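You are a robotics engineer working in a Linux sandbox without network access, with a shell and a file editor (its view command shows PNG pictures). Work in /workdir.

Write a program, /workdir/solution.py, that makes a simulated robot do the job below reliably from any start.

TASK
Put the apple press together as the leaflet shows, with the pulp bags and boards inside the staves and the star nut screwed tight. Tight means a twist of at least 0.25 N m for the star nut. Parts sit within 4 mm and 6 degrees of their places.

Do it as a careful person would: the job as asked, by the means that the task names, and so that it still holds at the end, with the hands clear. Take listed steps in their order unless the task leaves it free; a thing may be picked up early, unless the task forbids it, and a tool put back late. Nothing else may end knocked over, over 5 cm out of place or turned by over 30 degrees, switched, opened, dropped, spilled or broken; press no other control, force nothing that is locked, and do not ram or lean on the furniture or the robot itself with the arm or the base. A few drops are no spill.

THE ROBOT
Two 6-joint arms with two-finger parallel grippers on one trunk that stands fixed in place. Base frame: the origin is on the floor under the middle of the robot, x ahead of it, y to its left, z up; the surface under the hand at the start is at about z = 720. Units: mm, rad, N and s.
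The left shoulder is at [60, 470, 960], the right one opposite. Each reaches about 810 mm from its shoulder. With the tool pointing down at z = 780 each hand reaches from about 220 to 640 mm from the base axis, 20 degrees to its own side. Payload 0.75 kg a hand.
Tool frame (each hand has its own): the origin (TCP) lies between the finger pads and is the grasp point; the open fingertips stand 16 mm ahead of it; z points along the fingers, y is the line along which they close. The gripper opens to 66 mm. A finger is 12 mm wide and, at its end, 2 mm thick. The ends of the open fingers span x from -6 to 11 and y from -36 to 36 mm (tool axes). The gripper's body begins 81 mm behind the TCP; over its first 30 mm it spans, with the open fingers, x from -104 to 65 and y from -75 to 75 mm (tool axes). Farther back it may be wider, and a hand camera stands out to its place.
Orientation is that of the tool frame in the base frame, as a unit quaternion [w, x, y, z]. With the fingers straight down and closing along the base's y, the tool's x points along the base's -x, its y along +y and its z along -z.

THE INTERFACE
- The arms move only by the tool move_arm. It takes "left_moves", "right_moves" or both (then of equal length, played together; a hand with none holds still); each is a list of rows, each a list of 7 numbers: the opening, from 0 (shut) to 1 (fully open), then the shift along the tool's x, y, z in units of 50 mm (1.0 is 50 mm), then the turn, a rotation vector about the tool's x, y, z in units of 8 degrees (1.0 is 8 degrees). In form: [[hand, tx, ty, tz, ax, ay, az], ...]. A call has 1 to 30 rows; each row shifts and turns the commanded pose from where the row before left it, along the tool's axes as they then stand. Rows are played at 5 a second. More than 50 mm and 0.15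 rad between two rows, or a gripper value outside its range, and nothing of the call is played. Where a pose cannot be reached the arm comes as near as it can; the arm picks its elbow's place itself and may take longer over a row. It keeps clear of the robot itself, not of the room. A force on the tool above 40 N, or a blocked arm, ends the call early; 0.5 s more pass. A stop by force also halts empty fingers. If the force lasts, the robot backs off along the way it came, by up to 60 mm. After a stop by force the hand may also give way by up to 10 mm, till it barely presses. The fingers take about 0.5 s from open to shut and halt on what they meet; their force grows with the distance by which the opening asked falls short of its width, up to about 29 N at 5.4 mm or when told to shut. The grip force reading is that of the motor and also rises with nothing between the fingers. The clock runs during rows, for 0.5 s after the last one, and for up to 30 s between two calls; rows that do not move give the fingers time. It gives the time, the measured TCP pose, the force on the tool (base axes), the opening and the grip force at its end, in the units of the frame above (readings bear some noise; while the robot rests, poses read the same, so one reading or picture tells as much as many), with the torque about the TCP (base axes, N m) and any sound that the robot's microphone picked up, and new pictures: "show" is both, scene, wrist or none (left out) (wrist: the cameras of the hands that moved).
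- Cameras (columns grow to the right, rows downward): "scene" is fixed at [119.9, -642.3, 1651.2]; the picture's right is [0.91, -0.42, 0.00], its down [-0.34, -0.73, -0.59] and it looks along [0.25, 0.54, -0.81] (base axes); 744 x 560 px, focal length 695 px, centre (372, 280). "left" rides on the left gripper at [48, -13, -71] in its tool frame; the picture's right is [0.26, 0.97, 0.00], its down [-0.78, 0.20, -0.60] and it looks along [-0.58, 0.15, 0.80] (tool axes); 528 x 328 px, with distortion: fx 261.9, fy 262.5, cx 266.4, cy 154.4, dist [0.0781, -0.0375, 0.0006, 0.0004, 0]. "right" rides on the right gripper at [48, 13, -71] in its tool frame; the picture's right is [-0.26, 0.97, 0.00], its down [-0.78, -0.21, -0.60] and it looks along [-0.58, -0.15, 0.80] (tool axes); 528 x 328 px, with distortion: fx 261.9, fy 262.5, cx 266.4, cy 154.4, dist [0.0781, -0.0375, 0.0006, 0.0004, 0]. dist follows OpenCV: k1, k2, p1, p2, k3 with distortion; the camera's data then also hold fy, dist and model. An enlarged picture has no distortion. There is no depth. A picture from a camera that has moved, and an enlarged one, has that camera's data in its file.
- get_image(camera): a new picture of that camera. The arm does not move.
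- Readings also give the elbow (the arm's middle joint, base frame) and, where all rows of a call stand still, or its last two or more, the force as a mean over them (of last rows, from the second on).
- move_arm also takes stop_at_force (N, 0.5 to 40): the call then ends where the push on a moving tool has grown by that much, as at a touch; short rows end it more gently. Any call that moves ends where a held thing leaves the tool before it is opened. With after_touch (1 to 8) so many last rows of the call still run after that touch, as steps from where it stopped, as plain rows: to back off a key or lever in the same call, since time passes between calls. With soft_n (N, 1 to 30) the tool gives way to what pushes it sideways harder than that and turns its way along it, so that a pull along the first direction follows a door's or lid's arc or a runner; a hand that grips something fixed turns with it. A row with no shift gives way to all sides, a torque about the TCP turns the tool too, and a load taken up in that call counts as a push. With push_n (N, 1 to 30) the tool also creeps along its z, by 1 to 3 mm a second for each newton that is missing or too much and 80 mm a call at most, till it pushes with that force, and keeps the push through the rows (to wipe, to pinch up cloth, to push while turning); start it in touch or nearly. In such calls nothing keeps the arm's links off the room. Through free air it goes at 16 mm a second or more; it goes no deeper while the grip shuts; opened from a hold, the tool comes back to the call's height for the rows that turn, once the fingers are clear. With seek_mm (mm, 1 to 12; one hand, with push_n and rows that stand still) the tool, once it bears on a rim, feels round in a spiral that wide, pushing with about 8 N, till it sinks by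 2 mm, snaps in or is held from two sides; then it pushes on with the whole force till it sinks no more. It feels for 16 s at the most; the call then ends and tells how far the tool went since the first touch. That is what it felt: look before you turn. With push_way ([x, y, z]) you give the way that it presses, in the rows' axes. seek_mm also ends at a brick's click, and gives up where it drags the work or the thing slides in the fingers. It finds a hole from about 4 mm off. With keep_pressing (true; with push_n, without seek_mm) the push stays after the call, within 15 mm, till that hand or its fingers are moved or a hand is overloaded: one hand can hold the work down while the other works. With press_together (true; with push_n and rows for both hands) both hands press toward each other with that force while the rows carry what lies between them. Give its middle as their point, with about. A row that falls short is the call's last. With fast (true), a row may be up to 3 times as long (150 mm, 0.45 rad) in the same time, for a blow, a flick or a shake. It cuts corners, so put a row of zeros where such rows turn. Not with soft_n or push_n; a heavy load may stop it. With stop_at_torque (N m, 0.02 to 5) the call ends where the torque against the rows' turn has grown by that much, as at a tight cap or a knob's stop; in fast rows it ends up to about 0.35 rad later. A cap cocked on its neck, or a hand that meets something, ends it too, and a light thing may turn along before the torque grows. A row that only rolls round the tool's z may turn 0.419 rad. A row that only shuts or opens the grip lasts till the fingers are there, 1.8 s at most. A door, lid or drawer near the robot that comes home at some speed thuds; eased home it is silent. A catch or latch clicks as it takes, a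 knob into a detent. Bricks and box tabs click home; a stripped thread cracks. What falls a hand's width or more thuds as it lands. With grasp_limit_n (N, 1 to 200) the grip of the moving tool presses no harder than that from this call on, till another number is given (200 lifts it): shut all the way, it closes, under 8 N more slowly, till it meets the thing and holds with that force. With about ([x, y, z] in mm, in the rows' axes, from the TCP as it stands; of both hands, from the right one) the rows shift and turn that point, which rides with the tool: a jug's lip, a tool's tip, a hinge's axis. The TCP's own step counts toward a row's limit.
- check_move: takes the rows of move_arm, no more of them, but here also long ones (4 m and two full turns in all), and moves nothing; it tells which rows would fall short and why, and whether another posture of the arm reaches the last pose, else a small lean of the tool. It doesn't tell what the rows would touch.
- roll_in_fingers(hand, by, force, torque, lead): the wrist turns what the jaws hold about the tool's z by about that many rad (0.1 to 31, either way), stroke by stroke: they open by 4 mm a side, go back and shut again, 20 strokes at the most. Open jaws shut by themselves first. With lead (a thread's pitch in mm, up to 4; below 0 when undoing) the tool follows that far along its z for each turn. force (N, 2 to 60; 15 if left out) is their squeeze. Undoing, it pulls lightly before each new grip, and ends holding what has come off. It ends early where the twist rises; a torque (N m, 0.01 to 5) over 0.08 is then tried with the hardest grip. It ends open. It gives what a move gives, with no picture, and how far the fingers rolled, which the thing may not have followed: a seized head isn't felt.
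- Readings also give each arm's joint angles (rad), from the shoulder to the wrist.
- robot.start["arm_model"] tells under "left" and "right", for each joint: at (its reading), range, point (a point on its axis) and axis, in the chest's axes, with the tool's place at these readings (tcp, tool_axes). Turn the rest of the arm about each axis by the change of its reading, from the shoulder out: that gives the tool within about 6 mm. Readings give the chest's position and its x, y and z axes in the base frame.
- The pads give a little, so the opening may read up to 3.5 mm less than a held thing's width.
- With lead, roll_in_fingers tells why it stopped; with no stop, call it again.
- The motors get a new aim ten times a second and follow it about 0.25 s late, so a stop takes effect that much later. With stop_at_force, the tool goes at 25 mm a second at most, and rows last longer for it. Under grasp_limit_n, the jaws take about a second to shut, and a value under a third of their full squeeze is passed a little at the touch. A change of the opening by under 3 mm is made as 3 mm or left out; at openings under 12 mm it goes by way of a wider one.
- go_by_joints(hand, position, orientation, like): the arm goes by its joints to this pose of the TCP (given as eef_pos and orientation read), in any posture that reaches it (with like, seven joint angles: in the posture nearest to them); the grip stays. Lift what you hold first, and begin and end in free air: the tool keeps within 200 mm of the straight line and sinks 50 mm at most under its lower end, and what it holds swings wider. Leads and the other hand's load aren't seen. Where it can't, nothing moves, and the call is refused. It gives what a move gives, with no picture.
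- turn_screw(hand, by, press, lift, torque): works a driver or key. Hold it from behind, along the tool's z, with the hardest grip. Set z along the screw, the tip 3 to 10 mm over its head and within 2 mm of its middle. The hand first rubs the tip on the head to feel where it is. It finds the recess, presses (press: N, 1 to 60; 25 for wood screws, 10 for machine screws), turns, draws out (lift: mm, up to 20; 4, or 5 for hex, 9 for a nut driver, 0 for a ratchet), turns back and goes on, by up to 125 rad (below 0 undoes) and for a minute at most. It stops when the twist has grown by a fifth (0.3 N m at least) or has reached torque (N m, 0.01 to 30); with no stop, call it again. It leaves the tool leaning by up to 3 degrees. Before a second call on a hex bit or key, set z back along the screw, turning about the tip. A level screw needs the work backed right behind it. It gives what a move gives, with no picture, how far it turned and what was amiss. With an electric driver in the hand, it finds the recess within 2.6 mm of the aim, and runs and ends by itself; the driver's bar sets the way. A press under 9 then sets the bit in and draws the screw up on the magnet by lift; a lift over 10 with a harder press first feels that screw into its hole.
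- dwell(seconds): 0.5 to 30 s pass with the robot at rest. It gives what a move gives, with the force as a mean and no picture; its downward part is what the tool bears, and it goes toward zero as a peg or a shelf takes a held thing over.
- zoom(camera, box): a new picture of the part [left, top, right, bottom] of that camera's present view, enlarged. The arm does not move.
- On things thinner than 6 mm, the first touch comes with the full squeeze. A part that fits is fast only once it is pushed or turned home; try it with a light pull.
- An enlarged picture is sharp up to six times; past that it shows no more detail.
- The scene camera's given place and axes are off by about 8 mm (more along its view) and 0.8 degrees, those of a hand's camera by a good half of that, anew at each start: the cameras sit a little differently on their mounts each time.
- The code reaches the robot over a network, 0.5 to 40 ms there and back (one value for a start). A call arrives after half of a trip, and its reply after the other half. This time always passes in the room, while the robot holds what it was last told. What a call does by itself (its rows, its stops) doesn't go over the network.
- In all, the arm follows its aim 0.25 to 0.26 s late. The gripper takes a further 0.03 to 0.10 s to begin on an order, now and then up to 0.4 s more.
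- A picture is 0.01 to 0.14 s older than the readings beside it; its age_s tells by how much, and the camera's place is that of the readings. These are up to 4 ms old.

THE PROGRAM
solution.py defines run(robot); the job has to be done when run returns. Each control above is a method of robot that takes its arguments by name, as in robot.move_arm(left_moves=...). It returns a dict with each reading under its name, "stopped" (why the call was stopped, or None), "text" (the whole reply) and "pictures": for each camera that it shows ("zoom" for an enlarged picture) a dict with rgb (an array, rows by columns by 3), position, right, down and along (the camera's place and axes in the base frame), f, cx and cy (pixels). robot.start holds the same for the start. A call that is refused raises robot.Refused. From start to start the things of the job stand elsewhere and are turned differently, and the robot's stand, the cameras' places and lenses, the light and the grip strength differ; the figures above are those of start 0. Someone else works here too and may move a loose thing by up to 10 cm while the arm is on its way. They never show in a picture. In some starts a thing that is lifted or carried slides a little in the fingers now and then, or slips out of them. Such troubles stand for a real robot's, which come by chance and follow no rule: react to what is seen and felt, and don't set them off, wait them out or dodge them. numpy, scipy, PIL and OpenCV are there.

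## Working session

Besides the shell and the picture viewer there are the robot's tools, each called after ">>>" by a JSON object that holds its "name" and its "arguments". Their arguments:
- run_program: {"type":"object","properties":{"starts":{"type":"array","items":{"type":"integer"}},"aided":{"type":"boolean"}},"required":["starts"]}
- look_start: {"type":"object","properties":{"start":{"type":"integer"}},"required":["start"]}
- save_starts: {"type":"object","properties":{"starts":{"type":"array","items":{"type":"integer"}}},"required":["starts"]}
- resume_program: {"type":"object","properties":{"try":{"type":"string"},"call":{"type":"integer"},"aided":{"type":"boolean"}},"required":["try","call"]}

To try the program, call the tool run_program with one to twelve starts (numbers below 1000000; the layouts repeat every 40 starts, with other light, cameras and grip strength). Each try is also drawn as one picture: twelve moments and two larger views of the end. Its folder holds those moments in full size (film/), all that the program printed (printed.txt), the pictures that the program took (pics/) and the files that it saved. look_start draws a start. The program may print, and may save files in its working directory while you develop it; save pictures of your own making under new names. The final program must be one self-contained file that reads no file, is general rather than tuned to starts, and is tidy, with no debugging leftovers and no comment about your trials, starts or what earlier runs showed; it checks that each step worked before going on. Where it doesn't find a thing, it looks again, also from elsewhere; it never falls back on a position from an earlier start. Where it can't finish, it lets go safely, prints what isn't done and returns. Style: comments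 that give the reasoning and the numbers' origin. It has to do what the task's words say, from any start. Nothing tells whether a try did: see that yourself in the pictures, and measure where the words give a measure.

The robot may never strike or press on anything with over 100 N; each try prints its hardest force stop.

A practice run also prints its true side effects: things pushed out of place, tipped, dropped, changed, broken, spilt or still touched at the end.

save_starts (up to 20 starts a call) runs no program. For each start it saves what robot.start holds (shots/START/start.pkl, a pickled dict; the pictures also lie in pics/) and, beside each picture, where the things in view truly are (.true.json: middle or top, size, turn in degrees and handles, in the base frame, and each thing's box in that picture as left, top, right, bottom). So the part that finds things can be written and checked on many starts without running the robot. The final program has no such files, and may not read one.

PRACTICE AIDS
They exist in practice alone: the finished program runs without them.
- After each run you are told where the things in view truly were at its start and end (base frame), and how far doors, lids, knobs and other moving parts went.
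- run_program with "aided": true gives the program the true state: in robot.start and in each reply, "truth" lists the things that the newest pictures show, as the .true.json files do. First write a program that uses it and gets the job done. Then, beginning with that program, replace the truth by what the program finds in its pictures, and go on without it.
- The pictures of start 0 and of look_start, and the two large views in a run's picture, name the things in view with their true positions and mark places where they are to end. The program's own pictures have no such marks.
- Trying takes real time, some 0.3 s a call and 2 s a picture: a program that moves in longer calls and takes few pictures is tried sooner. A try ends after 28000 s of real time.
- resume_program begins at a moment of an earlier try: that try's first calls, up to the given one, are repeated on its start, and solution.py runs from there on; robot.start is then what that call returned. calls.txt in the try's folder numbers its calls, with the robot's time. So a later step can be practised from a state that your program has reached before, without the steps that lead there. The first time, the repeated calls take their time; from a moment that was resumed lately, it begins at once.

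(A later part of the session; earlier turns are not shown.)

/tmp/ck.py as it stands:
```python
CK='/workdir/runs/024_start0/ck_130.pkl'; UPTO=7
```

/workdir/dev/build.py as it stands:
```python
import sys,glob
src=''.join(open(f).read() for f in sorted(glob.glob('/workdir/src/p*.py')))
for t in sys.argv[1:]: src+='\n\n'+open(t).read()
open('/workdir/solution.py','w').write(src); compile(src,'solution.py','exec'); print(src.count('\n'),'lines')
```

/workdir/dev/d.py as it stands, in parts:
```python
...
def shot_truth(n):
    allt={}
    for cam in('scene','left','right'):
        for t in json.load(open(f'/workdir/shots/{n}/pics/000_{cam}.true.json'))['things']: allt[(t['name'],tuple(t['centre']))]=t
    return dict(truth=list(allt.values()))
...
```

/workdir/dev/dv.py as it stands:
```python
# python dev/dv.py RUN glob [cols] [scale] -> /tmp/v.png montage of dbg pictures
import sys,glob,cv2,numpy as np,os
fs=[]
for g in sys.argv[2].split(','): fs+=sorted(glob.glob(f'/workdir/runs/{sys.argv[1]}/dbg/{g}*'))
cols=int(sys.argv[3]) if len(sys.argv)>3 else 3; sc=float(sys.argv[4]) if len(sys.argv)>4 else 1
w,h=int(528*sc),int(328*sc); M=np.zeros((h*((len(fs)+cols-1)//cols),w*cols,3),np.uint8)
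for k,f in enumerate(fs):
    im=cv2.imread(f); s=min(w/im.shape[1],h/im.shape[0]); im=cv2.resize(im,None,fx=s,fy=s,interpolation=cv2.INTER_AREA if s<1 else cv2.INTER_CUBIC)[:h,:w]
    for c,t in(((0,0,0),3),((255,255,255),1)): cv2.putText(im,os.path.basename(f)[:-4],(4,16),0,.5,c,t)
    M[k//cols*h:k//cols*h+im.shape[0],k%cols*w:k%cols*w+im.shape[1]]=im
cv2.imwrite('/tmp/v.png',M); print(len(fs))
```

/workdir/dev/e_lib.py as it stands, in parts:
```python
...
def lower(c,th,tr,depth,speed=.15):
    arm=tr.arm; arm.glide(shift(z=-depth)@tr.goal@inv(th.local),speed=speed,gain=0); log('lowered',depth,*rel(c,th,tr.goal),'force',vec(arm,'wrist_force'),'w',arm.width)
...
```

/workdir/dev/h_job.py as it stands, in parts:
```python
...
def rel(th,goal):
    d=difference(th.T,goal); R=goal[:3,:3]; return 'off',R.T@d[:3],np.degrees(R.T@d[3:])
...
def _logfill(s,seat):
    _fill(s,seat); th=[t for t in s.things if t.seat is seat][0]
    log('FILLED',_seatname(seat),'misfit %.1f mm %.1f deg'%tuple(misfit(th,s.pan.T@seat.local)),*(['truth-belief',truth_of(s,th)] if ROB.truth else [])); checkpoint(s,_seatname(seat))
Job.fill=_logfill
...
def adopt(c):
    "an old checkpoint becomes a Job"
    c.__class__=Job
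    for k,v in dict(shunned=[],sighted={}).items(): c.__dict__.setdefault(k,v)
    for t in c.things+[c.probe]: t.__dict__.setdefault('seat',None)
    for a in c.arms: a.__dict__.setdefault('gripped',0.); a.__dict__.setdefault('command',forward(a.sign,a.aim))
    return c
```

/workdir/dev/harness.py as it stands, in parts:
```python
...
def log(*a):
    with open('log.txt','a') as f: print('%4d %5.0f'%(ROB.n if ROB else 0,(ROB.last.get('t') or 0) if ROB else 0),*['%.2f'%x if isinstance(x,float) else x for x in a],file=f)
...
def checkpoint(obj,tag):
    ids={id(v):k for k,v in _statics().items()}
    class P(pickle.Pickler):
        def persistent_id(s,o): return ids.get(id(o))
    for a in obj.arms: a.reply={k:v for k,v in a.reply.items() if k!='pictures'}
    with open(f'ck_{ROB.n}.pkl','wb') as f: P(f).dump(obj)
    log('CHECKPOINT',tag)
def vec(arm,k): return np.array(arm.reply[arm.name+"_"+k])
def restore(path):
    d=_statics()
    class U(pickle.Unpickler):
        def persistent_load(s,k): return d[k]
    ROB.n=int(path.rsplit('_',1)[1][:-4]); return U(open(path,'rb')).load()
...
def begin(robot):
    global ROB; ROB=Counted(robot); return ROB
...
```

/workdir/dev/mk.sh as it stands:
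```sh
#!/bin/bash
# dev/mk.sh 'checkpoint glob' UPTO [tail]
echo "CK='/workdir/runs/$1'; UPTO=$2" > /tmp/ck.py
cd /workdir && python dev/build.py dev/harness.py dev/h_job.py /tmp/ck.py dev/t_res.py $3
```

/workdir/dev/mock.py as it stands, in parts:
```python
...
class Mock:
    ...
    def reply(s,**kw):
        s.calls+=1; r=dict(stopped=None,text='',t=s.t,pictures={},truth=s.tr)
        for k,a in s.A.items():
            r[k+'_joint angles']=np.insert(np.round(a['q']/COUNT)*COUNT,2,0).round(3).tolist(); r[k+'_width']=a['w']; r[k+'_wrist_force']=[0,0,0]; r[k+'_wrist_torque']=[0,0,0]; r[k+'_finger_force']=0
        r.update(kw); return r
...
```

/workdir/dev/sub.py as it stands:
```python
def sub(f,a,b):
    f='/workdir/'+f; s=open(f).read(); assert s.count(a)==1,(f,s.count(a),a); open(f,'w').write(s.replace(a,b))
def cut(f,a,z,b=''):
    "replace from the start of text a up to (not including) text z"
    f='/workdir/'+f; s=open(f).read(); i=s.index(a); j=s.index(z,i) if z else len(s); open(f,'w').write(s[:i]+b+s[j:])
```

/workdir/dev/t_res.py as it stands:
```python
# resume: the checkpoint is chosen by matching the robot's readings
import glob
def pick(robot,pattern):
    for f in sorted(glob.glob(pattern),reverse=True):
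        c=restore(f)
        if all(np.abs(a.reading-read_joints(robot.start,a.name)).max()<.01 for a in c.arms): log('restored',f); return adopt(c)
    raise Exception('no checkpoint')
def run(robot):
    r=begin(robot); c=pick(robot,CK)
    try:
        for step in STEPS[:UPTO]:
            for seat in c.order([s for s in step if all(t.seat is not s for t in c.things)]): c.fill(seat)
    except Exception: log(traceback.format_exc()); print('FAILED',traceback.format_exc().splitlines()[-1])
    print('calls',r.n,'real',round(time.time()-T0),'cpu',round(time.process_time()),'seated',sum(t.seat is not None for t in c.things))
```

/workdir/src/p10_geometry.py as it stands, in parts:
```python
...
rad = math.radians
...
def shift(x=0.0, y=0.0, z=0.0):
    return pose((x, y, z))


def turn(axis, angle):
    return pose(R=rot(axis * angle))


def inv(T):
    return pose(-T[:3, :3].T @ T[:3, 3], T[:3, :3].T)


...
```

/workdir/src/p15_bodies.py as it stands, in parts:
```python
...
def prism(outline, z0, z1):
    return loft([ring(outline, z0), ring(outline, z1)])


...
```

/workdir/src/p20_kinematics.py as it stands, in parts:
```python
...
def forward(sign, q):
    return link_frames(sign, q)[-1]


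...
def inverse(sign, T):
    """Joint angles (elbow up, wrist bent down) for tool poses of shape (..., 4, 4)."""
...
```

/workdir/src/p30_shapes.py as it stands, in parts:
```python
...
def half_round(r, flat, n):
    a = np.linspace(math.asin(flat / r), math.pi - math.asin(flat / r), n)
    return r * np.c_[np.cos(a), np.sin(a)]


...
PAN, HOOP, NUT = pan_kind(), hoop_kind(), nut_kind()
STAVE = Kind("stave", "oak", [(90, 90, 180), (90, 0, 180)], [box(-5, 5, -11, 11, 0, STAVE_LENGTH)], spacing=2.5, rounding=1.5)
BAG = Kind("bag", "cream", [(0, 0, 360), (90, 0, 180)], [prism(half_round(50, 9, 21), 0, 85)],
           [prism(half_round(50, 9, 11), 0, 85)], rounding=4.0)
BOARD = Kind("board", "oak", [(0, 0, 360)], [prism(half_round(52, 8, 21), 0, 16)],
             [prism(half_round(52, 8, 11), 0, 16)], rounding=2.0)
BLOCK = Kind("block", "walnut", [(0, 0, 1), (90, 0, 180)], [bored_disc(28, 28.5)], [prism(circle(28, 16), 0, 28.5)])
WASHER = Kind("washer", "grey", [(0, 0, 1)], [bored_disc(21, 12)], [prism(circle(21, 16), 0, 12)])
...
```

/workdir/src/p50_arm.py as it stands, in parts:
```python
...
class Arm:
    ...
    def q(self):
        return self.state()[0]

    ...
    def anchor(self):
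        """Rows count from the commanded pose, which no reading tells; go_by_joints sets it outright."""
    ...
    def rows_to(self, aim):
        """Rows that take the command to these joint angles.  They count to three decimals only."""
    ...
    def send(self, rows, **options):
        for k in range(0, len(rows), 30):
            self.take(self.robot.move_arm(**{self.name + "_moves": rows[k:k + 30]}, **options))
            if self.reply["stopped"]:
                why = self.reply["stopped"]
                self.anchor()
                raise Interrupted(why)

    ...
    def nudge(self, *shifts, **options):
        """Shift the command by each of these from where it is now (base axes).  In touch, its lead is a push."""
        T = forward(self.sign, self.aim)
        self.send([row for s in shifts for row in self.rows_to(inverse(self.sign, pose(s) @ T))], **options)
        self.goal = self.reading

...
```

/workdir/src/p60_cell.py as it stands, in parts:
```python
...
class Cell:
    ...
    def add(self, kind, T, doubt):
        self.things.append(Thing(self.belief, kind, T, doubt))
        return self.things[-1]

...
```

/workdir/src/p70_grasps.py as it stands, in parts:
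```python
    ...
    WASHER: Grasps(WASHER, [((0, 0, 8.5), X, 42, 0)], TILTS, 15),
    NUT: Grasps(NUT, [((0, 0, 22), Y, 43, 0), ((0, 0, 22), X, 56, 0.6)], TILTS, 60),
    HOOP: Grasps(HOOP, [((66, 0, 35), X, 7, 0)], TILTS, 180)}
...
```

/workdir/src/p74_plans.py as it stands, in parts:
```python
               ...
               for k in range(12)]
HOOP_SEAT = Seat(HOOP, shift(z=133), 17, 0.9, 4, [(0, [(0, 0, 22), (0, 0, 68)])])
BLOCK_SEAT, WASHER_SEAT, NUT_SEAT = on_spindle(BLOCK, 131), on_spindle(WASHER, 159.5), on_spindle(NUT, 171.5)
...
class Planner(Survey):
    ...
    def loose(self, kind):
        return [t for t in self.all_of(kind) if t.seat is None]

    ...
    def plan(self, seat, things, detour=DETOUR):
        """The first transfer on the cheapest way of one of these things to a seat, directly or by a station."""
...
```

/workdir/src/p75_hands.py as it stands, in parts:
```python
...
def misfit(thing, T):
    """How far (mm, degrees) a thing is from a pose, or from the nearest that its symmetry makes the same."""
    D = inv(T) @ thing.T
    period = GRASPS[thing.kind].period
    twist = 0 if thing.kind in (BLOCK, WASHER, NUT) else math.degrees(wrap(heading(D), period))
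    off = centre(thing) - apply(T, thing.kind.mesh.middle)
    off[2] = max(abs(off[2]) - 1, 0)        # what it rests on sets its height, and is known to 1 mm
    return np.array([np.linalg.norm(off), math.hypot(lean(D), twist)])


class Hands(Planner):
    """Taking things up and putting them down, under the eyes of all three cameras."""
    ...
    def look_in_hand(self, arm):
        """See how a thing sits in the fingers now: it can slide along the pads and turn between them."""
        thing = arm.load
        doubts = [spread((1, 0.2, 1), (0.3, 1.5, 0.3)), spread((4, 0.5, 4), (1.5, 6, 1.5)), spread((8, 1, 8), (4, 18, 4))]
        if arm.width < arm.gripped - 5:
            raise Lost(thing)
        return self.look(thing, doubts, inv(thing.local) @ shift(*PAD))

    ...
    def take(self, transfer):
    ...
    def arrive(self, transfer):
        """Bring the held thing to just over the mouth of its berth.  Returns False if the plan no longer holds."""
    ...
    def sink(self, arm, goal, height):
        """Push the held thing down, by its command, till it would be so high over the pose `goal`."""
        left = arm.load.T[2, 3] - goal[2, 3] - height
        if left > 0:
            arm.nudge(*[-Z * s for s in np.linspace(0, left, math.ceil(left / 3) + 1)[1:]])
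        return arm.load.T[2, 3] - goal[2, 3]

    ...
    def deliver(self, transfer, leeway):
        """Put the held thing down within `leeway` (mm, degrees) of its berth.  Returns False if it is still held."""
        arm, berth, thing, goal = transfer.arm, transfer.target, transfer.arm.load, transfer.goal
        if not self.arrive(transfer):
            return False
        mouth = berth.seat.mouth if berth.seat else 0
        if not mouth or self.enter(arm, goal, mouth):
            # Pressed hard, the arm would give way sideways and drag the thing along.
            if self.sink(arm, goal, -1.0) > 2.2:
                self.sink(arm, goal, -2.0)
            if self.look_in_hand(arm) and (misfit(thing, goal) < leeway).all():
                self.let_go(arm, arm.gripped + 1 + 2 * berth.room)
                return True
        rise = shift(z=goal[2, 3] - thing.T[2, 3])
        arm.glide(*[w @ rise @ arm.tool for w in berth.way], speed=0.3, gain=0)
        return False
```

View /tmp/v.png

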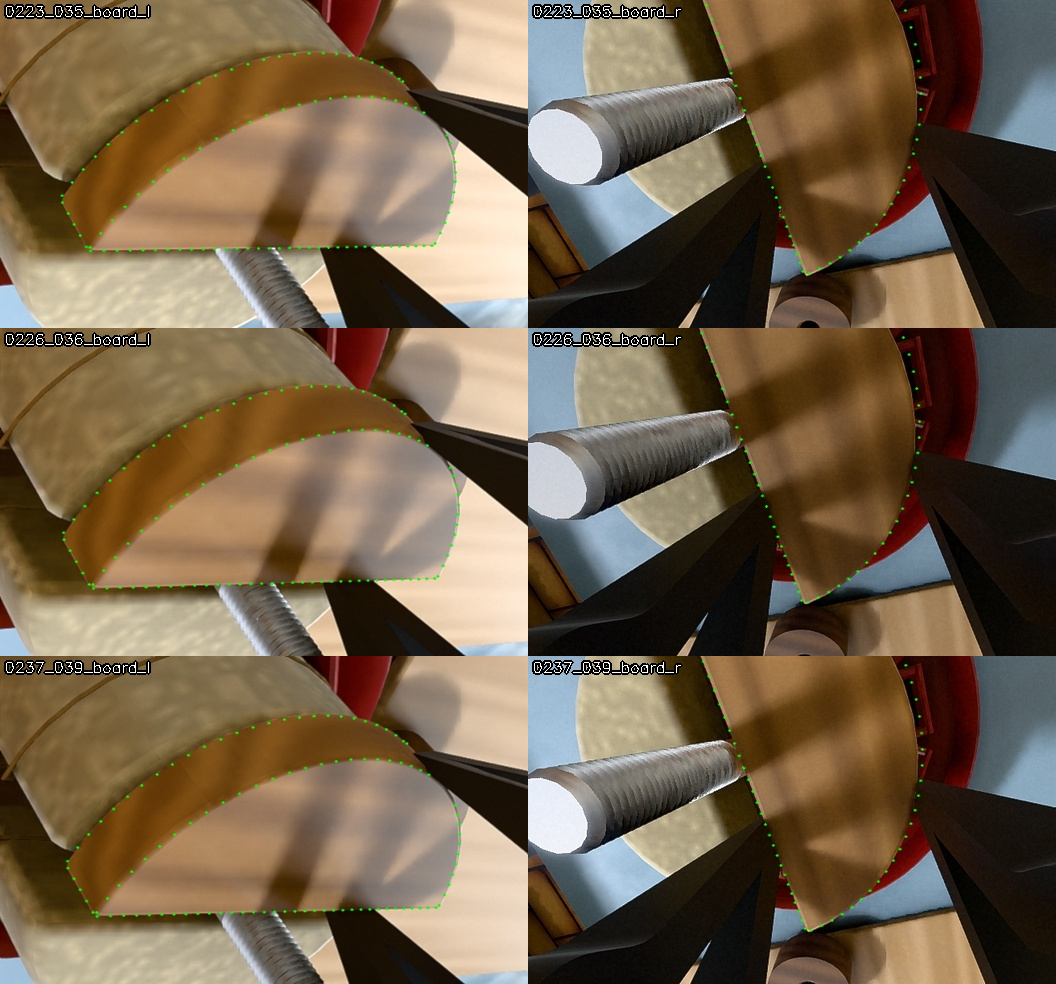

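```bash
cd /workdir && python - <<'EOF'
exec(open('/workdir/dev/d.py').read())
seen={}
for n in range(20):
    for t in shot_truth(n)['truth']: seen.setdefault(t['name'],set()).add(tuple(t['size']))
for k,v in seen.items(): print(k,sorted(v)[:6])
for K in (BOARD,BAG,HOOP,BLOCK,WASHER,NUT,STAVE): print(K.name,np.ptp(K.mesh.corners,axis=0))
EOF
cat dev/shape.py | cut -c1-220 | sed -n '1,60p'
```

```text
apple press pan [(185.0, 207.0, 180.0)]
oak stave [(22.0, 10.0, 120.0)]
basket hoop [(145.0, 145.0, 45.0)]
pulp bag [(99.0, 41.0, 85.0)]
half-round pressing board [(103.0, 44.0, 16.0)]
board [102.76  44.    16.  ]
bag [98.37 41.   85.  ]
hoop [145. 145.  45.]
block [56.  56.  28.5]
washer [42. 42. 12.]
nut [56.4  49.52 28.  ]
stave [ 10.  22. 120.]
exec(open('/workdir/dev/cal9.py').read().rsplit("\nif __name__",1)[0])
CAL=pickle.load(open('/workdir/dev/cal9.pkl','rb')); D=pickle.load(open('/workdir/runs/009_start0/cal.pkl','rb'))['D']
def pics_of(what):
    out=[]
    for d in D:
        if d['what']==what:
            p=Pic(d['pic']); p.d=d; p.T=camera(d['side'],qq(d['read'],d['side']),CAL[d['side']]); p.T0=p.T.copy(); out.append(p)
    return out
def fitshape(pics,build,par,free,Rs=(24,16,10,6,4,3),cam=(0.6,0.002),prior=5.):
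    for R in Rs:
        m=build(par); dP=[]
        for f in free:
            for e in (1e-2,-1e-2):
                m2=build({**par,f:par[f]+e})
                if len(m2.points)==len(m.points): break
            dP.append((m2.points-m.points)/e if len(m2.points)==len(m.points) else 0*m.points)
        dP=np.array(dP); nf=len(free); Ms=[measure(p,m,inv(p.T),[],R) for p in pics]; x=np.zeros(nf); Pc=np.diag([cam[0]**-2]*3+[cam[1]**-2]*3)
        for sig in np.geomspace(R/2,max(R/6,0.8),6):
            H=np.eye(nf)/prior**2; b=-x/prior**2; keep=[]; sc=[]
            for p,M in zip(pics,Ms):
                Tc=inv(p.T); P=apply(Tc,m.points[M['k']]+np.tensordot(x,dP[:,M['k']],1)); r,w=soft(M,p.px(P),sig); a=jac(p,P,M['n']); sc.append(w.sum()/M['w'].sum()); w=w/sig**2*0.2
                Jc=np.c_[a,np.cross(P,a)]; Jp=np.einsum('ni,fni->nf',a@Tc[:3,:3],dP[:,M['k']]); E=inv(p.T)@p.T0
                Hc=np.linalg.inv(Jc.T@(Jc*w[:,None])+Pc); B=Jc.T@(Jp*w[:,None]); bc=Jc.T@(w*r)-Pc@np.r_[E[:3,3],rotvec(E)]
                H+=Jp.T@(Jp*w[:,None])-B.T@Hc@B; b+=Jp.T@(w*r)-B.T@Hc@bc; keep.append((Hc,B,bc))
            d=np.linalg.solve(H,b); x+=d
            for p,(Hc,B,bc) in zip(pics,keep): e=Hc@(bc-B@d); p.T=p.T@inv(pose(e[:3],rot(e[3:])))
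        for f,v in zip(free,x): par[f]+=v
    print({k:round(float(v),2) for k,v in par.items()},np.round(sc,2))
def placed(p,*S,spacing=2.): T=shift(p['x'],p['y'],p['z'])@turn(Z,rad(p.get('yaw',0))); return Mesh(*[apply(T,s) for s in S],spacing=spacing)
def dee(r,d,n=20,cut=0):
    a=np.linspace(math.asin((d+cut)/r),math.pi-math.asin((d+cut)/r),n); o=r*np.c_[np.cos(a),np.sin(a)]
    return np.r_[[[o[0,0],d]],o,[[o[-1,0],d]]] if cut else o
def star(r0,r1,n=36,r2=0): a=np.arange(n)*2*math.pi/n; return ((r0+r1*np.cos(6*a)+r2*np.cos(12*a))*[np.cos(a),np.sin(a)]).T
ringm=lambda p:placed(p,lathe([(p['r'],0),(p['r'],p['h']),(p['rc'],p['h']),(p['ri'],p['h']-p['c']),(p['ri'],0)],32,True))
deem=lambda p:placed(p,prism(dee(p['r'],p['d']),0,p['h']))
nutm=lambda p:placed(p,prism(star(p['r0'],p['r1'],36,p['r2']),p['h0'],p['h']),lathe([(p['rh'],0),(p['rh'],p['h0'])],24))
def hoopm(p): return placed(p,lathe([(p['r'],0),(p['r'],p['h']),(p['ri'],p['h']),(p['ri'],p['h2']),(p['rs'],p['h2']),(p['rs'],0)],48,True),*[apply(shift(s*p['rl']),prism(rectangle(p['lt'],p['lw']),p['h'],p['top'])) for s
J=dict(block=(ringm,dict(x=414,y=-178,z=729,r=25,h=30,rc=8,ri=6.5,c=1.5),'x y r h rc ri c'),
 washer=(ringm,dict(x=294,y=-139,z=720,r=18,h=14,rc=8,ri=6.5,c=1.5),'x y r h rc ri c'),
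 nut=(nutm,dict(x=444,y=-422,z=729,yaw=0,r0=22,r1=3,r2=0,h0=12,h=28,rh=12),'x y yaw r0 r1 r2 h0 h rh'),
 bag=(deem,dict(x=299,y=-243,z=729,yaw=-90,r=50,d=8.5,h=85),'x y z yaw r d h'),
 board=(deem,dict(x=490.5,y=-243,z=729,yaw=-90,r=52.5,d=8.5,h=16),'x y z yaw r d h'),
 hoop=(hoopm,dict(x=513,y=311,z=729,yaw=115,r=72.5,h=20,ri=55,h2=16,rs=69,rl=64,lt=8,lw=24,top=45),'x y z yaw r h ri h2 rl lt lw top'))
if __name__=='__main__':
  ims=[]
  for w,(b,p,fr) in J.items():
    pics=pics_of(w); print(w)
    if w in('block','washer','nut'):
        O=[];Dr=[]
        best=None
        for dx in np.arange(-12,13,6):
          for dy in np.arange(-12,13,6):
            for yaw in ((0,20,40) if w=='nut' else (0,)):
              pp={**p,'x':p['x']+dx,'y':p['y']+dy,'yaw':yaw}; m=b(pp); sc=0
              for pc in pics[::2]: M=measure(pc,m,inv(pc.T),[],16); sc+=soft(M,pc.px(apply(inv(pc.T),m.points[M['k']])),8)[1].sum()
              if best is None or sc>best[0]: best=(sc,pp)
        p=best[1]
    fitshape(pics,b,p,fr.split()[:3],(24,16)); fitshape(pics,b,p,fr.split()); m=b(p)
    ims+=[draw(pics[k],[(m,np.eye(4))],1)[:,40:490] for k in (0,2,4,6)]
  show(ims,4)
```

```bash
cd /workdir && cat > /tmp/e.py <<'EOF'
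exec(open('/workdir/dev/sub.py').read())
sub('src/p30_shapes.py','[prism(half_round(52, 8, 11), 0, 16)], rounding=2.0)','[prism(half_round(52, 8, 11), 0, 16)], rounding=1.2)')
sub('src/p75_hands.py','''    off[2] = max(abs(off[2]) - 1, 0)        # what it rests on sets its height, and is known to 1 mm
''','''    off[2] = max(abs(off[2]) - 2.5, 0)      # what it rests on sets its height, which pictures tell to 2.5 mm
''')
sub('src/p75_hands.py','''            if self.sink(arm, goal, -1.0) > 2.2:
                self.sink(arm, goal, -2.0)
''','''            if self.sink(arm, goal, -1.0) > 2.5 and mouth:
                self.sink(arm, goal, -2.0)
''')
EOF
python /tmp/e.py; dev/mk.sh '025_start0/ck_208.pkl' 7
```

```text
2336 lines
```

>>> {"name": "resume_program", "arguments": {"try": "025_start0", "call": 208, "aided": true}}

```text
start 0: the program ran to its end; ended at 991 s after 545 calls; force stops 0; side effects: none; picture: runs/026_start0/film.png
truly, at the start (base frame, mm): apple press pan middle [442.0, -40.0, 810.0], turned -90.0 degrees; oak stave middle [329.0, 339.0, 789.0], turned -88.0 degrees; oak stave middle [330.0, 295.0, 789.0], turned -88.0 degrees; oak stave middle [332.0, 251.0, 789.0], turned -88.0 degrees; oak stave middle [334.0, 207.0, 789.0], turned -88.0 degrees; oak stave middle [335.0, 163.0, 789.0], turned -88.0 degrees; oak stave middle [337.0, 119.0, 789.0], turned -88.0 degrees; oak stave middle [391.0, 341.0, 789.0], turned -88.0 degrees; oak stave middle [392.0, 297.0, 789.0], turned -88.0 degrees; oak stave middle [394.0, 253.0, 789.0], turned -88.0 degrees; oak stave middle [396.0, 209.0, 789.0], turned -88.0 degrees; oak stave middle [397.0, 165.0, 789.0], turned -88.0 degrees; oak stave middle [399.0, 121.0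, 789.0], turned -88.0 degrees; basket hoop middle [513.0, 311.0, 751.0], turned 115.0 degrees; pulp bag middle [328.0, -243.0, 771.0], turned -90.0 degrees; half-round pressing board middle [521.0, -243.0, 737.0], turned -90.0 degrees
truly, at the end (base frame, mm): apple press pan middle [442.0, -40.0, 810.0], turned -90.0 degrees; oak stave middle [483.0, 13.0, 810.0], turned 149.0 degrees; oak stave middle [400.0, -9.0, 810.0], turned 60.0 degrees; oak stave middle [400.0, -71.0, 810.0], turned 120.0 degrees; oak stave middle [453.0, 21.0, 810.0], turned -180.0 degrees; oak stave middle [506.0, -70.0, 810.0], turned -119.0 degrees; oak stave middle [514.0, -40.0, 810.0], turned -90.0 degrees; oak stave middle [506.0, -10.0, 810.0], turned -61.0 degrees; oak stave middle [423.0, 13.0, 810.0], turned -150.0 degrees; oak stave middle [422.0, -93.0, 810.0], turned -30.0 degrees; oak stave middle [392.0, -40.0, 810.0], turned 91.0 degrees; oak stave middle [453.0, -101.0, 810.0], turned -179.0 degrees; oak stave middle [484.0, -93.0, 810.0], turned -150.0 degrees; basket hoop middle [452.0, -40.0, 874.0], turned 90.0 degrees; pulp bag middle [425.0, -42.0, 792.0], turned 90.0 degrees; half-round pressing board middle [482.0, -41.0, 843.0], turned -89.0 degrees
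calls 753 real 998 cpu 45 seated 19
```

```bash
cd /workdir
grep -E "plan|False|FILLED|LOST|STOP" runs/026_start0/log.txt | cut -c1-135 | sed 's/array//; s/truth-belief//' | awk '{$2="";print}' | grep -v "^[0-9]* *plan .*zzzz" | tail -46
```

```text
208  plan board0 right [ 518.83 -242.49 736.97] -> board0 [449.09 -39.64 835.37] cost 1.53 tilt 16 w 40.79 way [25.02 0.06 26.9
236  FILLED board0 misfit 0.9 mm 1.2 deg (([ 0.86, -0.15, -1.99]), 0.0, 0)
236  plan board6 right [ 599.64 -386.81 734.08] -> board6 [449.22 -39.55 835.36] cost 1.54 tilt 24 w 42.35 way [-24.98 -0.1 2
260  FILLED board6 misfit 1.4 mm 0.6 deg None
260  plan stave4 left [386.17 340.74 788.94] -> stave4 [501.75 -8.85 750.37] cost 2.13 tilt 48 w 10.00 way [19.05 11.02 55. ]
284  deliver False off [22.14 -1.09 55.28] [-0.44 0.09 0.05]
284  plan stave4 left held -> stave4 [501.78 -8.91 750.39] cost 1.24 tilt 49 w 9.80 way [19.05 11.02 55. ]
305  FILLED stave4 misfit 0.4 mm 0.3 deg (([ 0.19, -0.03, 0.72]), 29.0, 0)
305  plan stave3 right [332.88 118.47 788.95] -> stave3 [510.05 -39.35 750.37] cost 1.52 tilt 24 w 10.00 way [ 9.1 -22.01 54.9
328  FILLED stave3 misfit 0.6 mm 0.5 deg (([0.49, 0.37, 0.84]), 0.0, 0)
328  plan stave5 left [324.21 338.3 788.91] -> stave5 [479.37 13.27 750.42] cost 1.04 tilt 16 w 10.00 way [10.97 19.05 55.01]
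357  deliver False off [-22.98 -2.64 56.78] [-1.16 -0.1 0.09]
357  plan stave5 left held -> stave5 [479.38 13.27 750.38] cost 0.73 tilt 14 w 9.80 way [10.98 19.05 55.01]
376  FILLED stave5 misfit 0.5 mm 1.3 deg (([-0.39, -0.92, 0.53]), 239.0, 0)
376  plan stave2 right [331.15 162.44 788.94] -> stave2 [502.04 -69.93 750.32] cost 1.54 tilt 40 w 10.00 way [ 19.13 -10.98 54.9
404  FILLED stave2 misfit 1.4 mm 0.6 deg (([-1.38, 1.26, 2.21]), -29.0, 0)
404  plan stave1 right [394.83 120.91 788.98] -> stave1 [479.84 -92.26 750.32] cost 1.56 tilt 32 w 10.00 way [ 11.1 -19.05 54.9
437  FILLED stave1 misfit 0.3 mm 0.3 deg (([ 0.43, 0.33, -0.32]), -60.0, 0)
437  plan stave0 right [393.1 164.88 788.97] -> stave0 [ 449.34 -100.56 750.31] cost 1.48 tilt 56 w 10.00 way [ 0.12 -22.04 5
471  FILLED stave0 misfit 0.5 mm 0.1 deg (([-0.22, 0.4 , 0.12]), -89.0, 0)
471  plan stave7 left [387.9 296.78 788.95] -> stave7 [418.44 13.27 750.37] cost 0.98 tilt 8 w 22.00 way [-11.03 18.97 55.02]
502  FILLED stave7 misfit 0.2 mm 0.1 deg (([-0.07, 0.36, 1.11]), -60.0, 0)
502  plan stave8 left [325.95 294.34 788.92] -> stave8 [396.21 -9.09 750.41] cost 0.93 tilt 8 w 10.00 way [-19.06 10.88 55.02]
535  FILLED stave8 misfit 0.8 mm 0.5 deg (([-0.95, 0.51, 2.69]), 150.0, 0)
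535  plan stave11 left [389.63 252.81 788.96] -> stave11 [418.89 -92.3 750.35] cost 2.19 tilt 64 w 10.00 way [-10.88 -19.14 54.
570  FILLED stave11 misfit 0.4 mm 0.7 deg (([ 0.06, -0.14, 1.03]), 60.0, 0)
570  plan stave10 left [327.68 250.37 788.93] -> stave10 [396.42 -70.12 750.39] cost 1.04 tilt 24 w 10.00 way [-18.96 -11.12 55.
605  FILLED stave10 misfit 0.3 mm 2.1 deg (([0.75, 0.07, 1.36]), 210.0, 0)
605  plan stave9 left [391.36 208.85 788.96] -> stave9 [388.13 -39.67 750.45] cost 0.97 tilt 16 w 10.00 way [-21.95 -0.13 55.02
634  FILLED stave9 misfit 0.8 mm 0.1 deg (([0.81, 0.02, 2.14]), 181.0, 0)
634  plan stave6 left [329.41 206.4 788.93] -> stave6 [448.89 21.54 750.45] cost 0.43 tilt 16 w 10.00 way [-0.04 21.96 55.02]
661  FILLED stave6 misfit 0.6 mm 0.3 deg (([-0.25, 0.55, 0.49]), -90.0, 0)
661  plan hoop0 left [508.23 311.02 751.49] -> hoop0 [449.23 -39.53 853.4 ] cost 0.12 tilt 16 w 7.00 way [ 0.06 -0.06 68. ]
690  FILLED hoop0 misfit 0.8 mm 0.3 deg (([ 0.14, -0.19, -0.1 ]), 180.0, 0)
690  plan block0 right [ 410.76 -195.34 743.18] -> block0 [449.24 -39.48 851.36] cost 0.13 tilt 8 w 56.00 way [ 0.08 -0.05 81.
724  FILLED block0 misfit 0.8 mm 0.1 deg None
724  plan washer0 right [ 293.01 -151.35 725.94] -> washer0 [449.27 -39.52 879.91] cost 1.31 tilt 8 w 42.00 way [ 0.05 -0.03 52.
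753  FILLED washer0 misfit 0.9 mm 0.2 deg None
```

View /workdir/runs/026_start0/film.png

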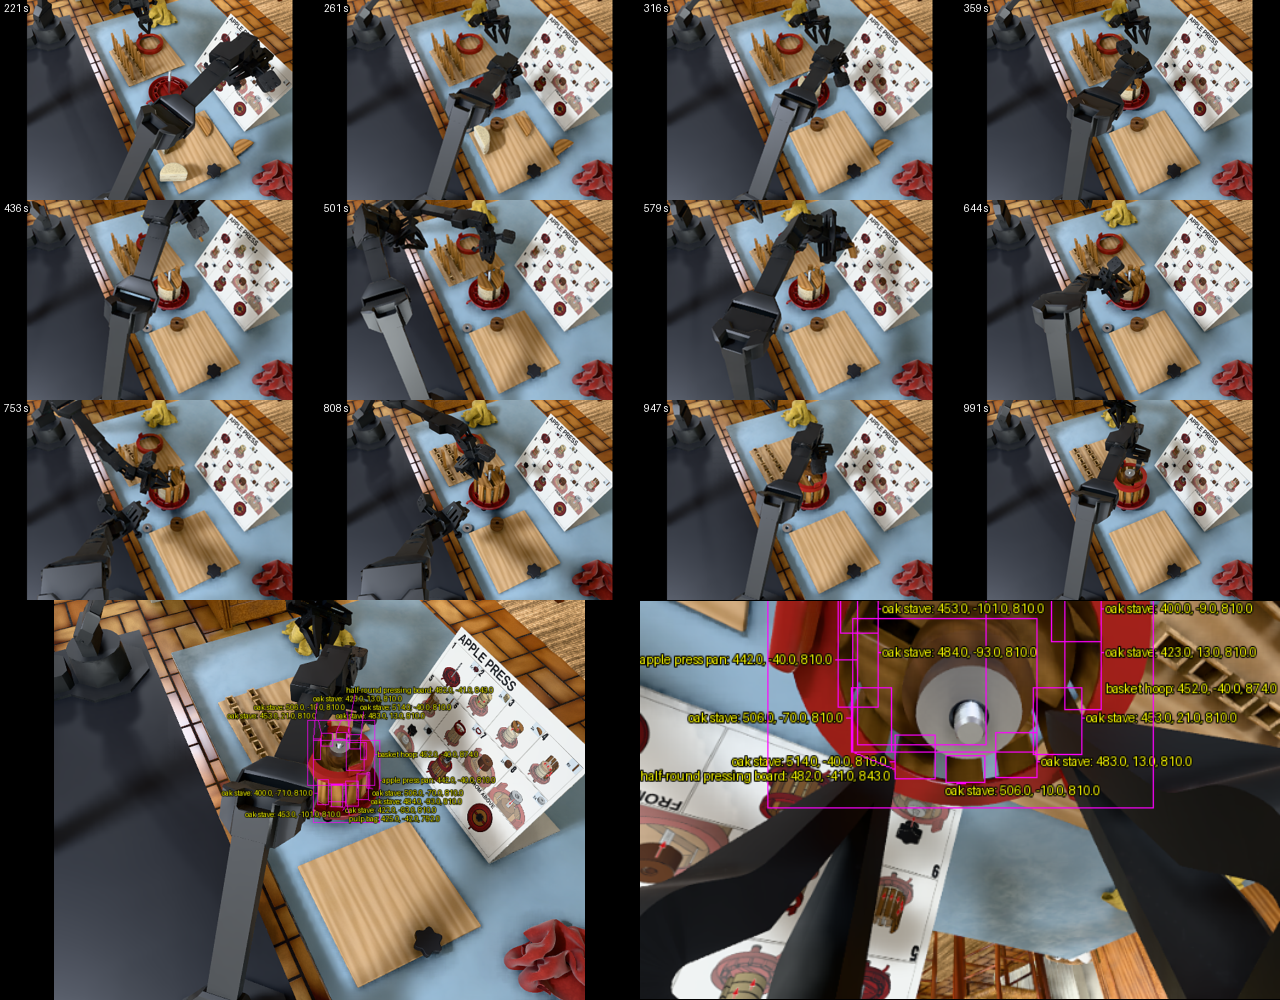

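```bash
cd /workdir && cat > dev/t_n1.py <<'EOF'
def spin(c,arm,angle,drop=0.0,rate=0.1,**o):
    "turn the command about the spindle"
    A=c.pan.T; T0=forward(arm.sign,arm.aim); n=math.ceil(abs(angle)/rate); rows=[]
    ax=shift(*(T0@inv(arm.tool)@A)[:2,3])
    for s in np.linspace(0,1,n+1)[1:]: rows+=arm.rows_to(inverse(arm.sign,shift(z=-drop*s)@ax@turn(Z,angle*s)@inv(ax)@T0))
    arm.send(rows,**o); arm.goal=arm.reading
def run(robot):
    r=begin(robot); c=pick(robot,CK)
    try:
        nut=c.loose(NUT)[0]; tr=c.plan(NUT_SEAT,[nut]); arm=tr.arm; c.take(tr)
        while not c.arrive(tr): tr=c.plan(NUT_SEAT,[nut])
        checkpoint(c,'nut hover'); c.tr=tr; G=tr.goal
        def st(tag): log(tag,*rel(nut,G),'F',vec(arm,'wrist_force'),'T',vec(arm,'wrist_torque'),'w',arm.width,'q',arm.q[[2,5]],[l for l in arm.reply['text'].splitlines() if 'sound' in l.lower() or 'hear' in l.lower()])
        for h in (9,6,3,0): c.sink(arm,G,h); st('sunk %d'%h)
        c.look_in_hand(arm); st('look')
        for k in range(8): spin(c,arm,rad(-15),0.1); st('turn %d'%(15*k+15))
        c.look_in_hand(arm); st('look'); checkpoint(c,'turned')
        for k in range(3): arm.nudge(Z*4); st('pull')
        c.look_in_hand(arm); st('look')
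    except Exception: log(traceback.format_exc()); print('FAILED',traceback.format_exc().splitlines()[-1])
EOF
sed -i 's/HOOP_SEAT = Seat(HOOP, shift(z=133), 17,/HOOP_SEAT = Seat(HOOP, shift(z=132), 18,/' src/p74_plans.py; dev/mk.sh '026_start0/ck_753.pkl' 7 dev/t_n1.py; grep -E "enter|sink" runs/026_start0/log.txt | tail -9 | cut -c1-120
```

```text
2358 lines
 680   895 sink 6 off [0.98 0.4  4.37] [ 0.15 -0.18  0.29] F [ 2.2 -2.4  0.6]
 680   895 enter True off [0.98 0.4  4.37] [ 0.15 -0.18  0.29] F [ 2.2 -2.4  0.6]
 681   896 sink -1.00 off [ 0.5   1.29 -1.39] [ 0.13 -0.18  0.13] F [ 0.9 -1.1  0.9]
 716   952 sink 38.00 off [-1.57 -0.35 36.94] [0.05 0.33 0.1 ] F [1.4 3.6 2.2]
 716   952 enter True off [-1.57 -0.35 36.94] [0.05 0.33 0.1 ] F [1.4 3.6 2.2]
 717   955 sink -1.00 off [-1.17 -0.28  0.33] [0.02 0.11 0.05] F [2.2 1.1 1.2]
 744   986 sink 9.50 off [-0.73  0.51 10.51] [ 0.05 -0.23  0.38] F [0.7 1.5 0.3]
 744   986 enter True off [-0.73  0.51 10.51] [ 0.05 -0.23  0.38] F [0.7 1.5 0.3]
 745   988 sink -1.00 off [-0.64  0.47 -0.68] [ 0.02 -0.31  0.4 ] F [0.5 0.  0.8]
```

>>> {"name": "resume_program", "arguments": {"try": "026_start0", "call": 753, "aided": true}}

```text
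start 0: the program crashed; ended at 994 s after 0 calls; force stops 0; side effects: none; picture: runs/027_start0/film.png
truly, at the start (base frame, mm): apple press pan middle [442.0, -40.0, 810.0], turned -90.0 degrees; oak stave middle [329.0, 339.0, 789.0], turned -88.0 degrees; oak stave middle [330.0, 295.0, 789.0], turned -88.0 degrees; oak stave middle [332.0, 251.0, 789.0], turned -88.0 degrees; oak stave middle [334.0, 207.0, 789.0], turned -88.0 degrees; oak stave middle [335.0, 163.0, 789.0], turned -88.0 degrees; oak stave middle [337.0, 119.0, 789.0], turned -88.0 degrees; oak stave middle [391.0, 341.0, 789.0], turned -88.0 degrees; oak stave middle [392.0, 297.0, 789.0], turned -88.0 degrees; oak stave middle [394.0, 253.0, 789.0], turned -88.0 degrees; oak stave middle [396.0, 209.0, 789.0], turned -88.0 degrees; oak stave middle [397.0, 165.0, 789.0], turned -88.0 degrees; oak stave middle [399.0, 121.0, 789.0], turned -88.0 degrees; basket hoop middle [513.0, 311.0, 751.0], turned 115.0 degrees; pulp bag middle [328.0, -243.0, 771.0], turned -90.0 degrees; half-round pressing board middle [521.0, -243.0, 737.0], turned -90.0 degrees
truly, at the end (base frame, mm): apple press pan middle [442.0, -40.0, 810.0], turned -90.0 degrees; oak stave middle [542.0, 59.0, 725.0], turned 64.0 degrees; oak stave middle [401.0, -10.0, 810.0], turned 60.0 degrees; oak stave middle [400.0, -99.0, 777.0], turned 59.0 degrees; oak stave middle [453.0, 21.0, 810.0], turned 180.0 degrees; oak stave middle [505.0, -70.0, 810.0], turned -120.0 degrees; oak stave middle [513.0, -40.0, 810.0], turned -90.0 degrees; oak stave middle [505.0, -10.0, 810.0], turned -61.0 degrees; oak stave middle [422.0, 13.0, 810.0], turned -150.0 degrees; oak stave middle [424.0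, -90.0, 810.0], turned -30.0 degrees; oak stave middle [453.0, -101.0, 810.0], turned -179.0 degrees; oak stave middle [483.0, -93.0, 810.0], turned -150.0 degrees; basket hoop middle [450.0, -39.0, 875.0], turned 87.0 degrees; pulp bag middle [425.0, -42.0, 792.0], turned 90.0 degrees; half-round pressing board middle [481.0, -41.0, 843.0], turned -90.0 degrees; pulp bag middle [483.0, -41.0, 792.0], turned -94.0 degrees
Traceback (most recent call last):
  File "solution.py", line 2346, in run
    r=begin(robot); c=pick(robot,CK)
                      ~~~~^^^^^^^^^^
  File "solution.py", line 2329, in pick
    raise Exception('no checkpoint')
Exception: no checkpoint
```

```bash
cd /workdir && ls runs/027_start0/film | tail -3; python - <<'EOF'
import cv2,glob
f=sorted(glob.glob('/workdir/runs/027_start0/film/*'))
im=cv2.imread('/workdir/runs/027_start0/film.png'); h=im.shape[0]; cv2.imwrite('/tmp/v.png',cv2.resize(im[h-400:],None,fx=.75,fy=.75,interpolation=cv2.INTER_AREA))
EOF
cat > /tmp/e.py <<'EOF'
exec(open('/workdir/dev/sub.py').read())
sub('dev/t_res.py',"    raise Exception('no checkpoint')","    c=adopt(restore(sorted(glob.glob(pattern))[-1])); log('readings differ')\n    for a in c.arms: a.take(robot.start); a.anchor()\n    return c")
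EOF
python /tmp/e.py; dev/mk.sh '026_start0/ck_753.pkl' 7 dev/t_n1.py
```

```text
09_856s.png
10_950s.png
11_994s.png
2360 lines
```

View /tmp/v.png

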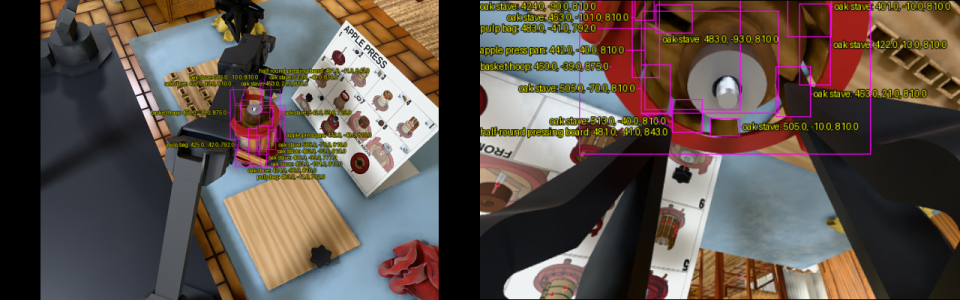

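>>> {"name": "resume_program", "arguments": {"try": "026_start0", "call": 753, "aided": true}}

```text
start 0: the program ran to its end; ended at 1015 s after 15 calls; force stops 0; side effects: none; picture: runs/028_start0/film.png
truly, at the start (base frame, mm): apple press pan middle [442.0, -40.0, 810.0], turned -90.0 degrees; oak stave middle [329.0, 339.0, 789.0], turned -88.0 degrees; oak stave middle [330.0, 295.0, 789.0], turned -88.0 degrees; oak stave middle [332.0, 251.0, 789.0], turned -88.0 degrees; oak stave middle [334.0, 207.0, 789.0], turned -88.0 degrees; oak stave middle [335.0, 163.0, 789.0], turned -88.0 degrees; oak stave middle [337.0, 119.0, 789.0], turned -88.0 degrees; oak stave middle [391.0, 341.0, 789.0], turned -88.0 degrees; oak stave middle [392.0, 297.0, 789.0], turned -88.0 degrees; oak stave middle [394.0, 253.0, 789.0], turned -88.0 degrees; oak stave middle [396.0, 209.0, 789.0], turned -88.0 degrees; oak stave middle [397.0, 165.0, 789.0], turned -88.0 degrees; oak stave middle [399.0, 121.0, 789.0], turned -88.0 degrees; basket hoop middle [513.0, 311.0, 751.0], turned 115.0 degrees; pulp bag middle [328.0, -243.0, 771.0], turned -90.0 degrees; half-round pressing board middle [521.0, -243.0, 737.0], turned -90.0 degrees
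truly, at the end (base frame, mm): apple press pan middle [442.0, -40.0, 810.0], turned -90.0 degrees; oak stave middle [542.0, 59.0, 725.0], turned 64.0 degrees; oak stave middle [401.0, -10.0, 810.0], turned 60.0 degrees; oak stave middle [400.0, -99.0, 777.0], turned 59.0 degrees; oak stave middle [453.0, 21.0, 810.0], turned 180.0 degrees; oak stave middle [505.0, -70.0, 810.0], turned -120.0 degrees; oak stave middle [513.0, -40.0, 810.0], turned -90.0 degrees; oak stave middle [505.0, -10.0, 810.0], turned -61.0 degrees; oak stave middle [422.0, 13.0, 810.0], turned -150.0 degrees; oak stave middle [424.0, -90.0, 810.0], turned -30.0 degrees; oak stave middle [392.0, -40.0, 810.0], turned 90.0 degrees; oak stave middle [453.0, -101.0, 810.0], turned -179.0 degrees; oak stave middle [483.0, -93.0, 810.0], turned -150.0 degrees; basket hoop middle [450.0, -39.0, 875.0], turned 87.0 degrees; pulp bag middle [425.0, -42.0, 792.0], turned 90.0 degrees; half-round pressing board middle [481.0, -41.0, 843.0], turned -90.0 degrees
FAILED <run_path>.Lost: <<run_path>.Thing object at 0x7f1400e7b8d0>
```

```bash
cd /workdir && cut -c1-170 runs/028_start0/log.txt | head -14; ls runs/028_start0/dbg; python dev/dv.py 028_start0 '07' 3 .7
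```

```text
 753   994 readings differ
 755   996 plan nut0 right [ 440.06 -432.46  742.15] -> nut0 [449.29 -39.53 891.9 ] cost 0.07 tilt 16 w 43.00 way [ 0.04 -0.03 40.5 ]
 760     0   fit 1 nut slr like 0.65 score 0.79 col 0.70 n 325 surp 3.4 moved [ 0.59  0.5  -0.05] [0.1  0.32 0.41]
 764  1010 bring miss [2.08 0.68 0.42]
 768  1015 Traceback (most recent call last):
  File "solution.py", line 2350, in run
    nut=c.loose(NUT)[0]; tr=c.plan(NUT_SEAT,[nut]); arm=tr.arm; c.take(tr)
                                                                ~~~~~~^^^^
  File "solution.py", line 2272, in g
    r=f(self,*a,**k); log(name,*fmt(self,r,*a,**k)); return r
  File "solution.py", line 2069, in take
    raise Lost(thing)
<run_path>.Lost: <<run_path>.Thing object at 0x7f1400e7b8d0>

0760_001_nut_l.jpg
0760_001_nut_r.jpg
0760_001_nut_s.jpg
3
```

View /tmp/v.png

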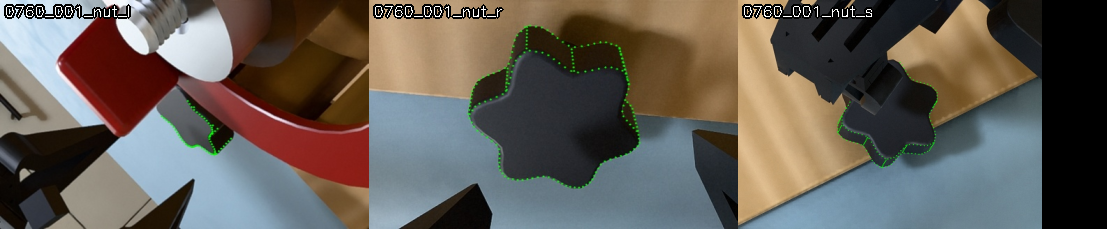

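```bash
cd /workdir && sed -i 's/\[((0, 0, 22), Y, 43, 0), ((0, 0, 22), X, 56, 0.6)\]/[((0, 0, 22), Y, 49, 0), ((0, 0, 22), X, 56, 0.6)]/' src/p70_grasps.py && cat >> dev/h_job.py <<'EOF'
_lg=Hands.let_go
def _loglg(s,arm,o):
    if not arm.load: log('let go of nothing, width',float(arm.width))
    _lg(s,arm,o)
Hands.let_go=_loglg
EOF
dev/mk.sh '026_start0/ck_753.pkl' 7 dev/t_n1.py
```

```text
2365 lines
```

>>> {"name": "resume_program", "arguments": {"try": "026_start0", "call": 753}}

```text
start 0: the program ran to its end; ended at 1050 s after 52 calls; force stops 0; side effects: press nut is still touched; picture: runs/029_start0/film.png
truly, at the start (base frame, mm): apple press pan middle [442.0, -40.0, 810.0], turned -90.0 degrees; oak stave middle [329.0, 339.0, 789.0], turned -88.0 degrees; oak stave middle [330.0, 295.0, 789.0], turned -88.0 degrees; oak stave middle [332.0, 251.0, 789.0], turned -88.0 degrees; oak stave middle [334.0, 207.0, 789.0], turned -88.0 degrees; oak stave middle [335.0, 163.0, 789.0], turned -88.0 degrees; oak stave middle [337.0, 119.0, 789.0], turned -88.0 degrees; oak stave middle [391.0, 341.0, 789.0], turned -88.0 degrees; oak stave middle [392.0, 297.0, 789.0], turned -88.0 degrees; oak stave middle [394.0, 253.0, 789.0], turned -88.0 degrees; oak stave middle [396.0, 209.0, 789.0], turned -88.0 degrees; oak stave middle [397.0, 165.0, 789.0], turned -88.0 degrees; oak stave middle [399.0, 121.0, 789.0], turned -88.0 degrees; basket hoop middle [513.0, 311.0, 751.0], turned 115.0 degrees; pulp bag middle [328.0, -243.0, 771.0], turned -90.0 degrees; half-round pressing board middle [521.0, -243.0, 737.0], turned -90.0 degrees
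truly, at the end (base frame, mm): apple press pan middle [435.0, -56.0, 821.0], turned -91.0 degrees; oak stave middle [542.0, 59.0, 725.0], turned 64.0 degrees; oak stave middle [394.0, -26.0, 822.0], turned 59.0 degrees; oak stave middle [395.0, -107.0, 776.0], turned -118.0 degrees; oak stave middle [497.0, -89.0, 821.0], turned -121.0 degrees; oak stave middle [505.0, -60.0, 826.0], turned -91.0 degrees; oak stave middle [497.0, -29.0, 830.0], turned -61.0 degrees; oak stave middle [416.0, -5.0, 827.0], turned -152.0 degrees; oak stave middle [415.0, -108.0, 811.0], turned -31.0 degrees; oak stave middle [384.0, -54.0, 817.0], turned 89.0 degrees; oak stave middle [445.0, -119.0, 812.0], turned 179.0 degrees; oak stave middle [476.0, -110.0, 816.0], turned -151.0 degrees; basket hoop middle [435.0, -70.0, 885.0], turned 86.0 degrees; pulp bag middle [419.0, -54.0, 802.0], turned 89.0 degrees; half-round pressing board middle [472.0, -63.0, 856.0], turned -91.0 degrees; pulp bag middle [478.0, -55.0, 807.0], turned -94.0 degrees
```

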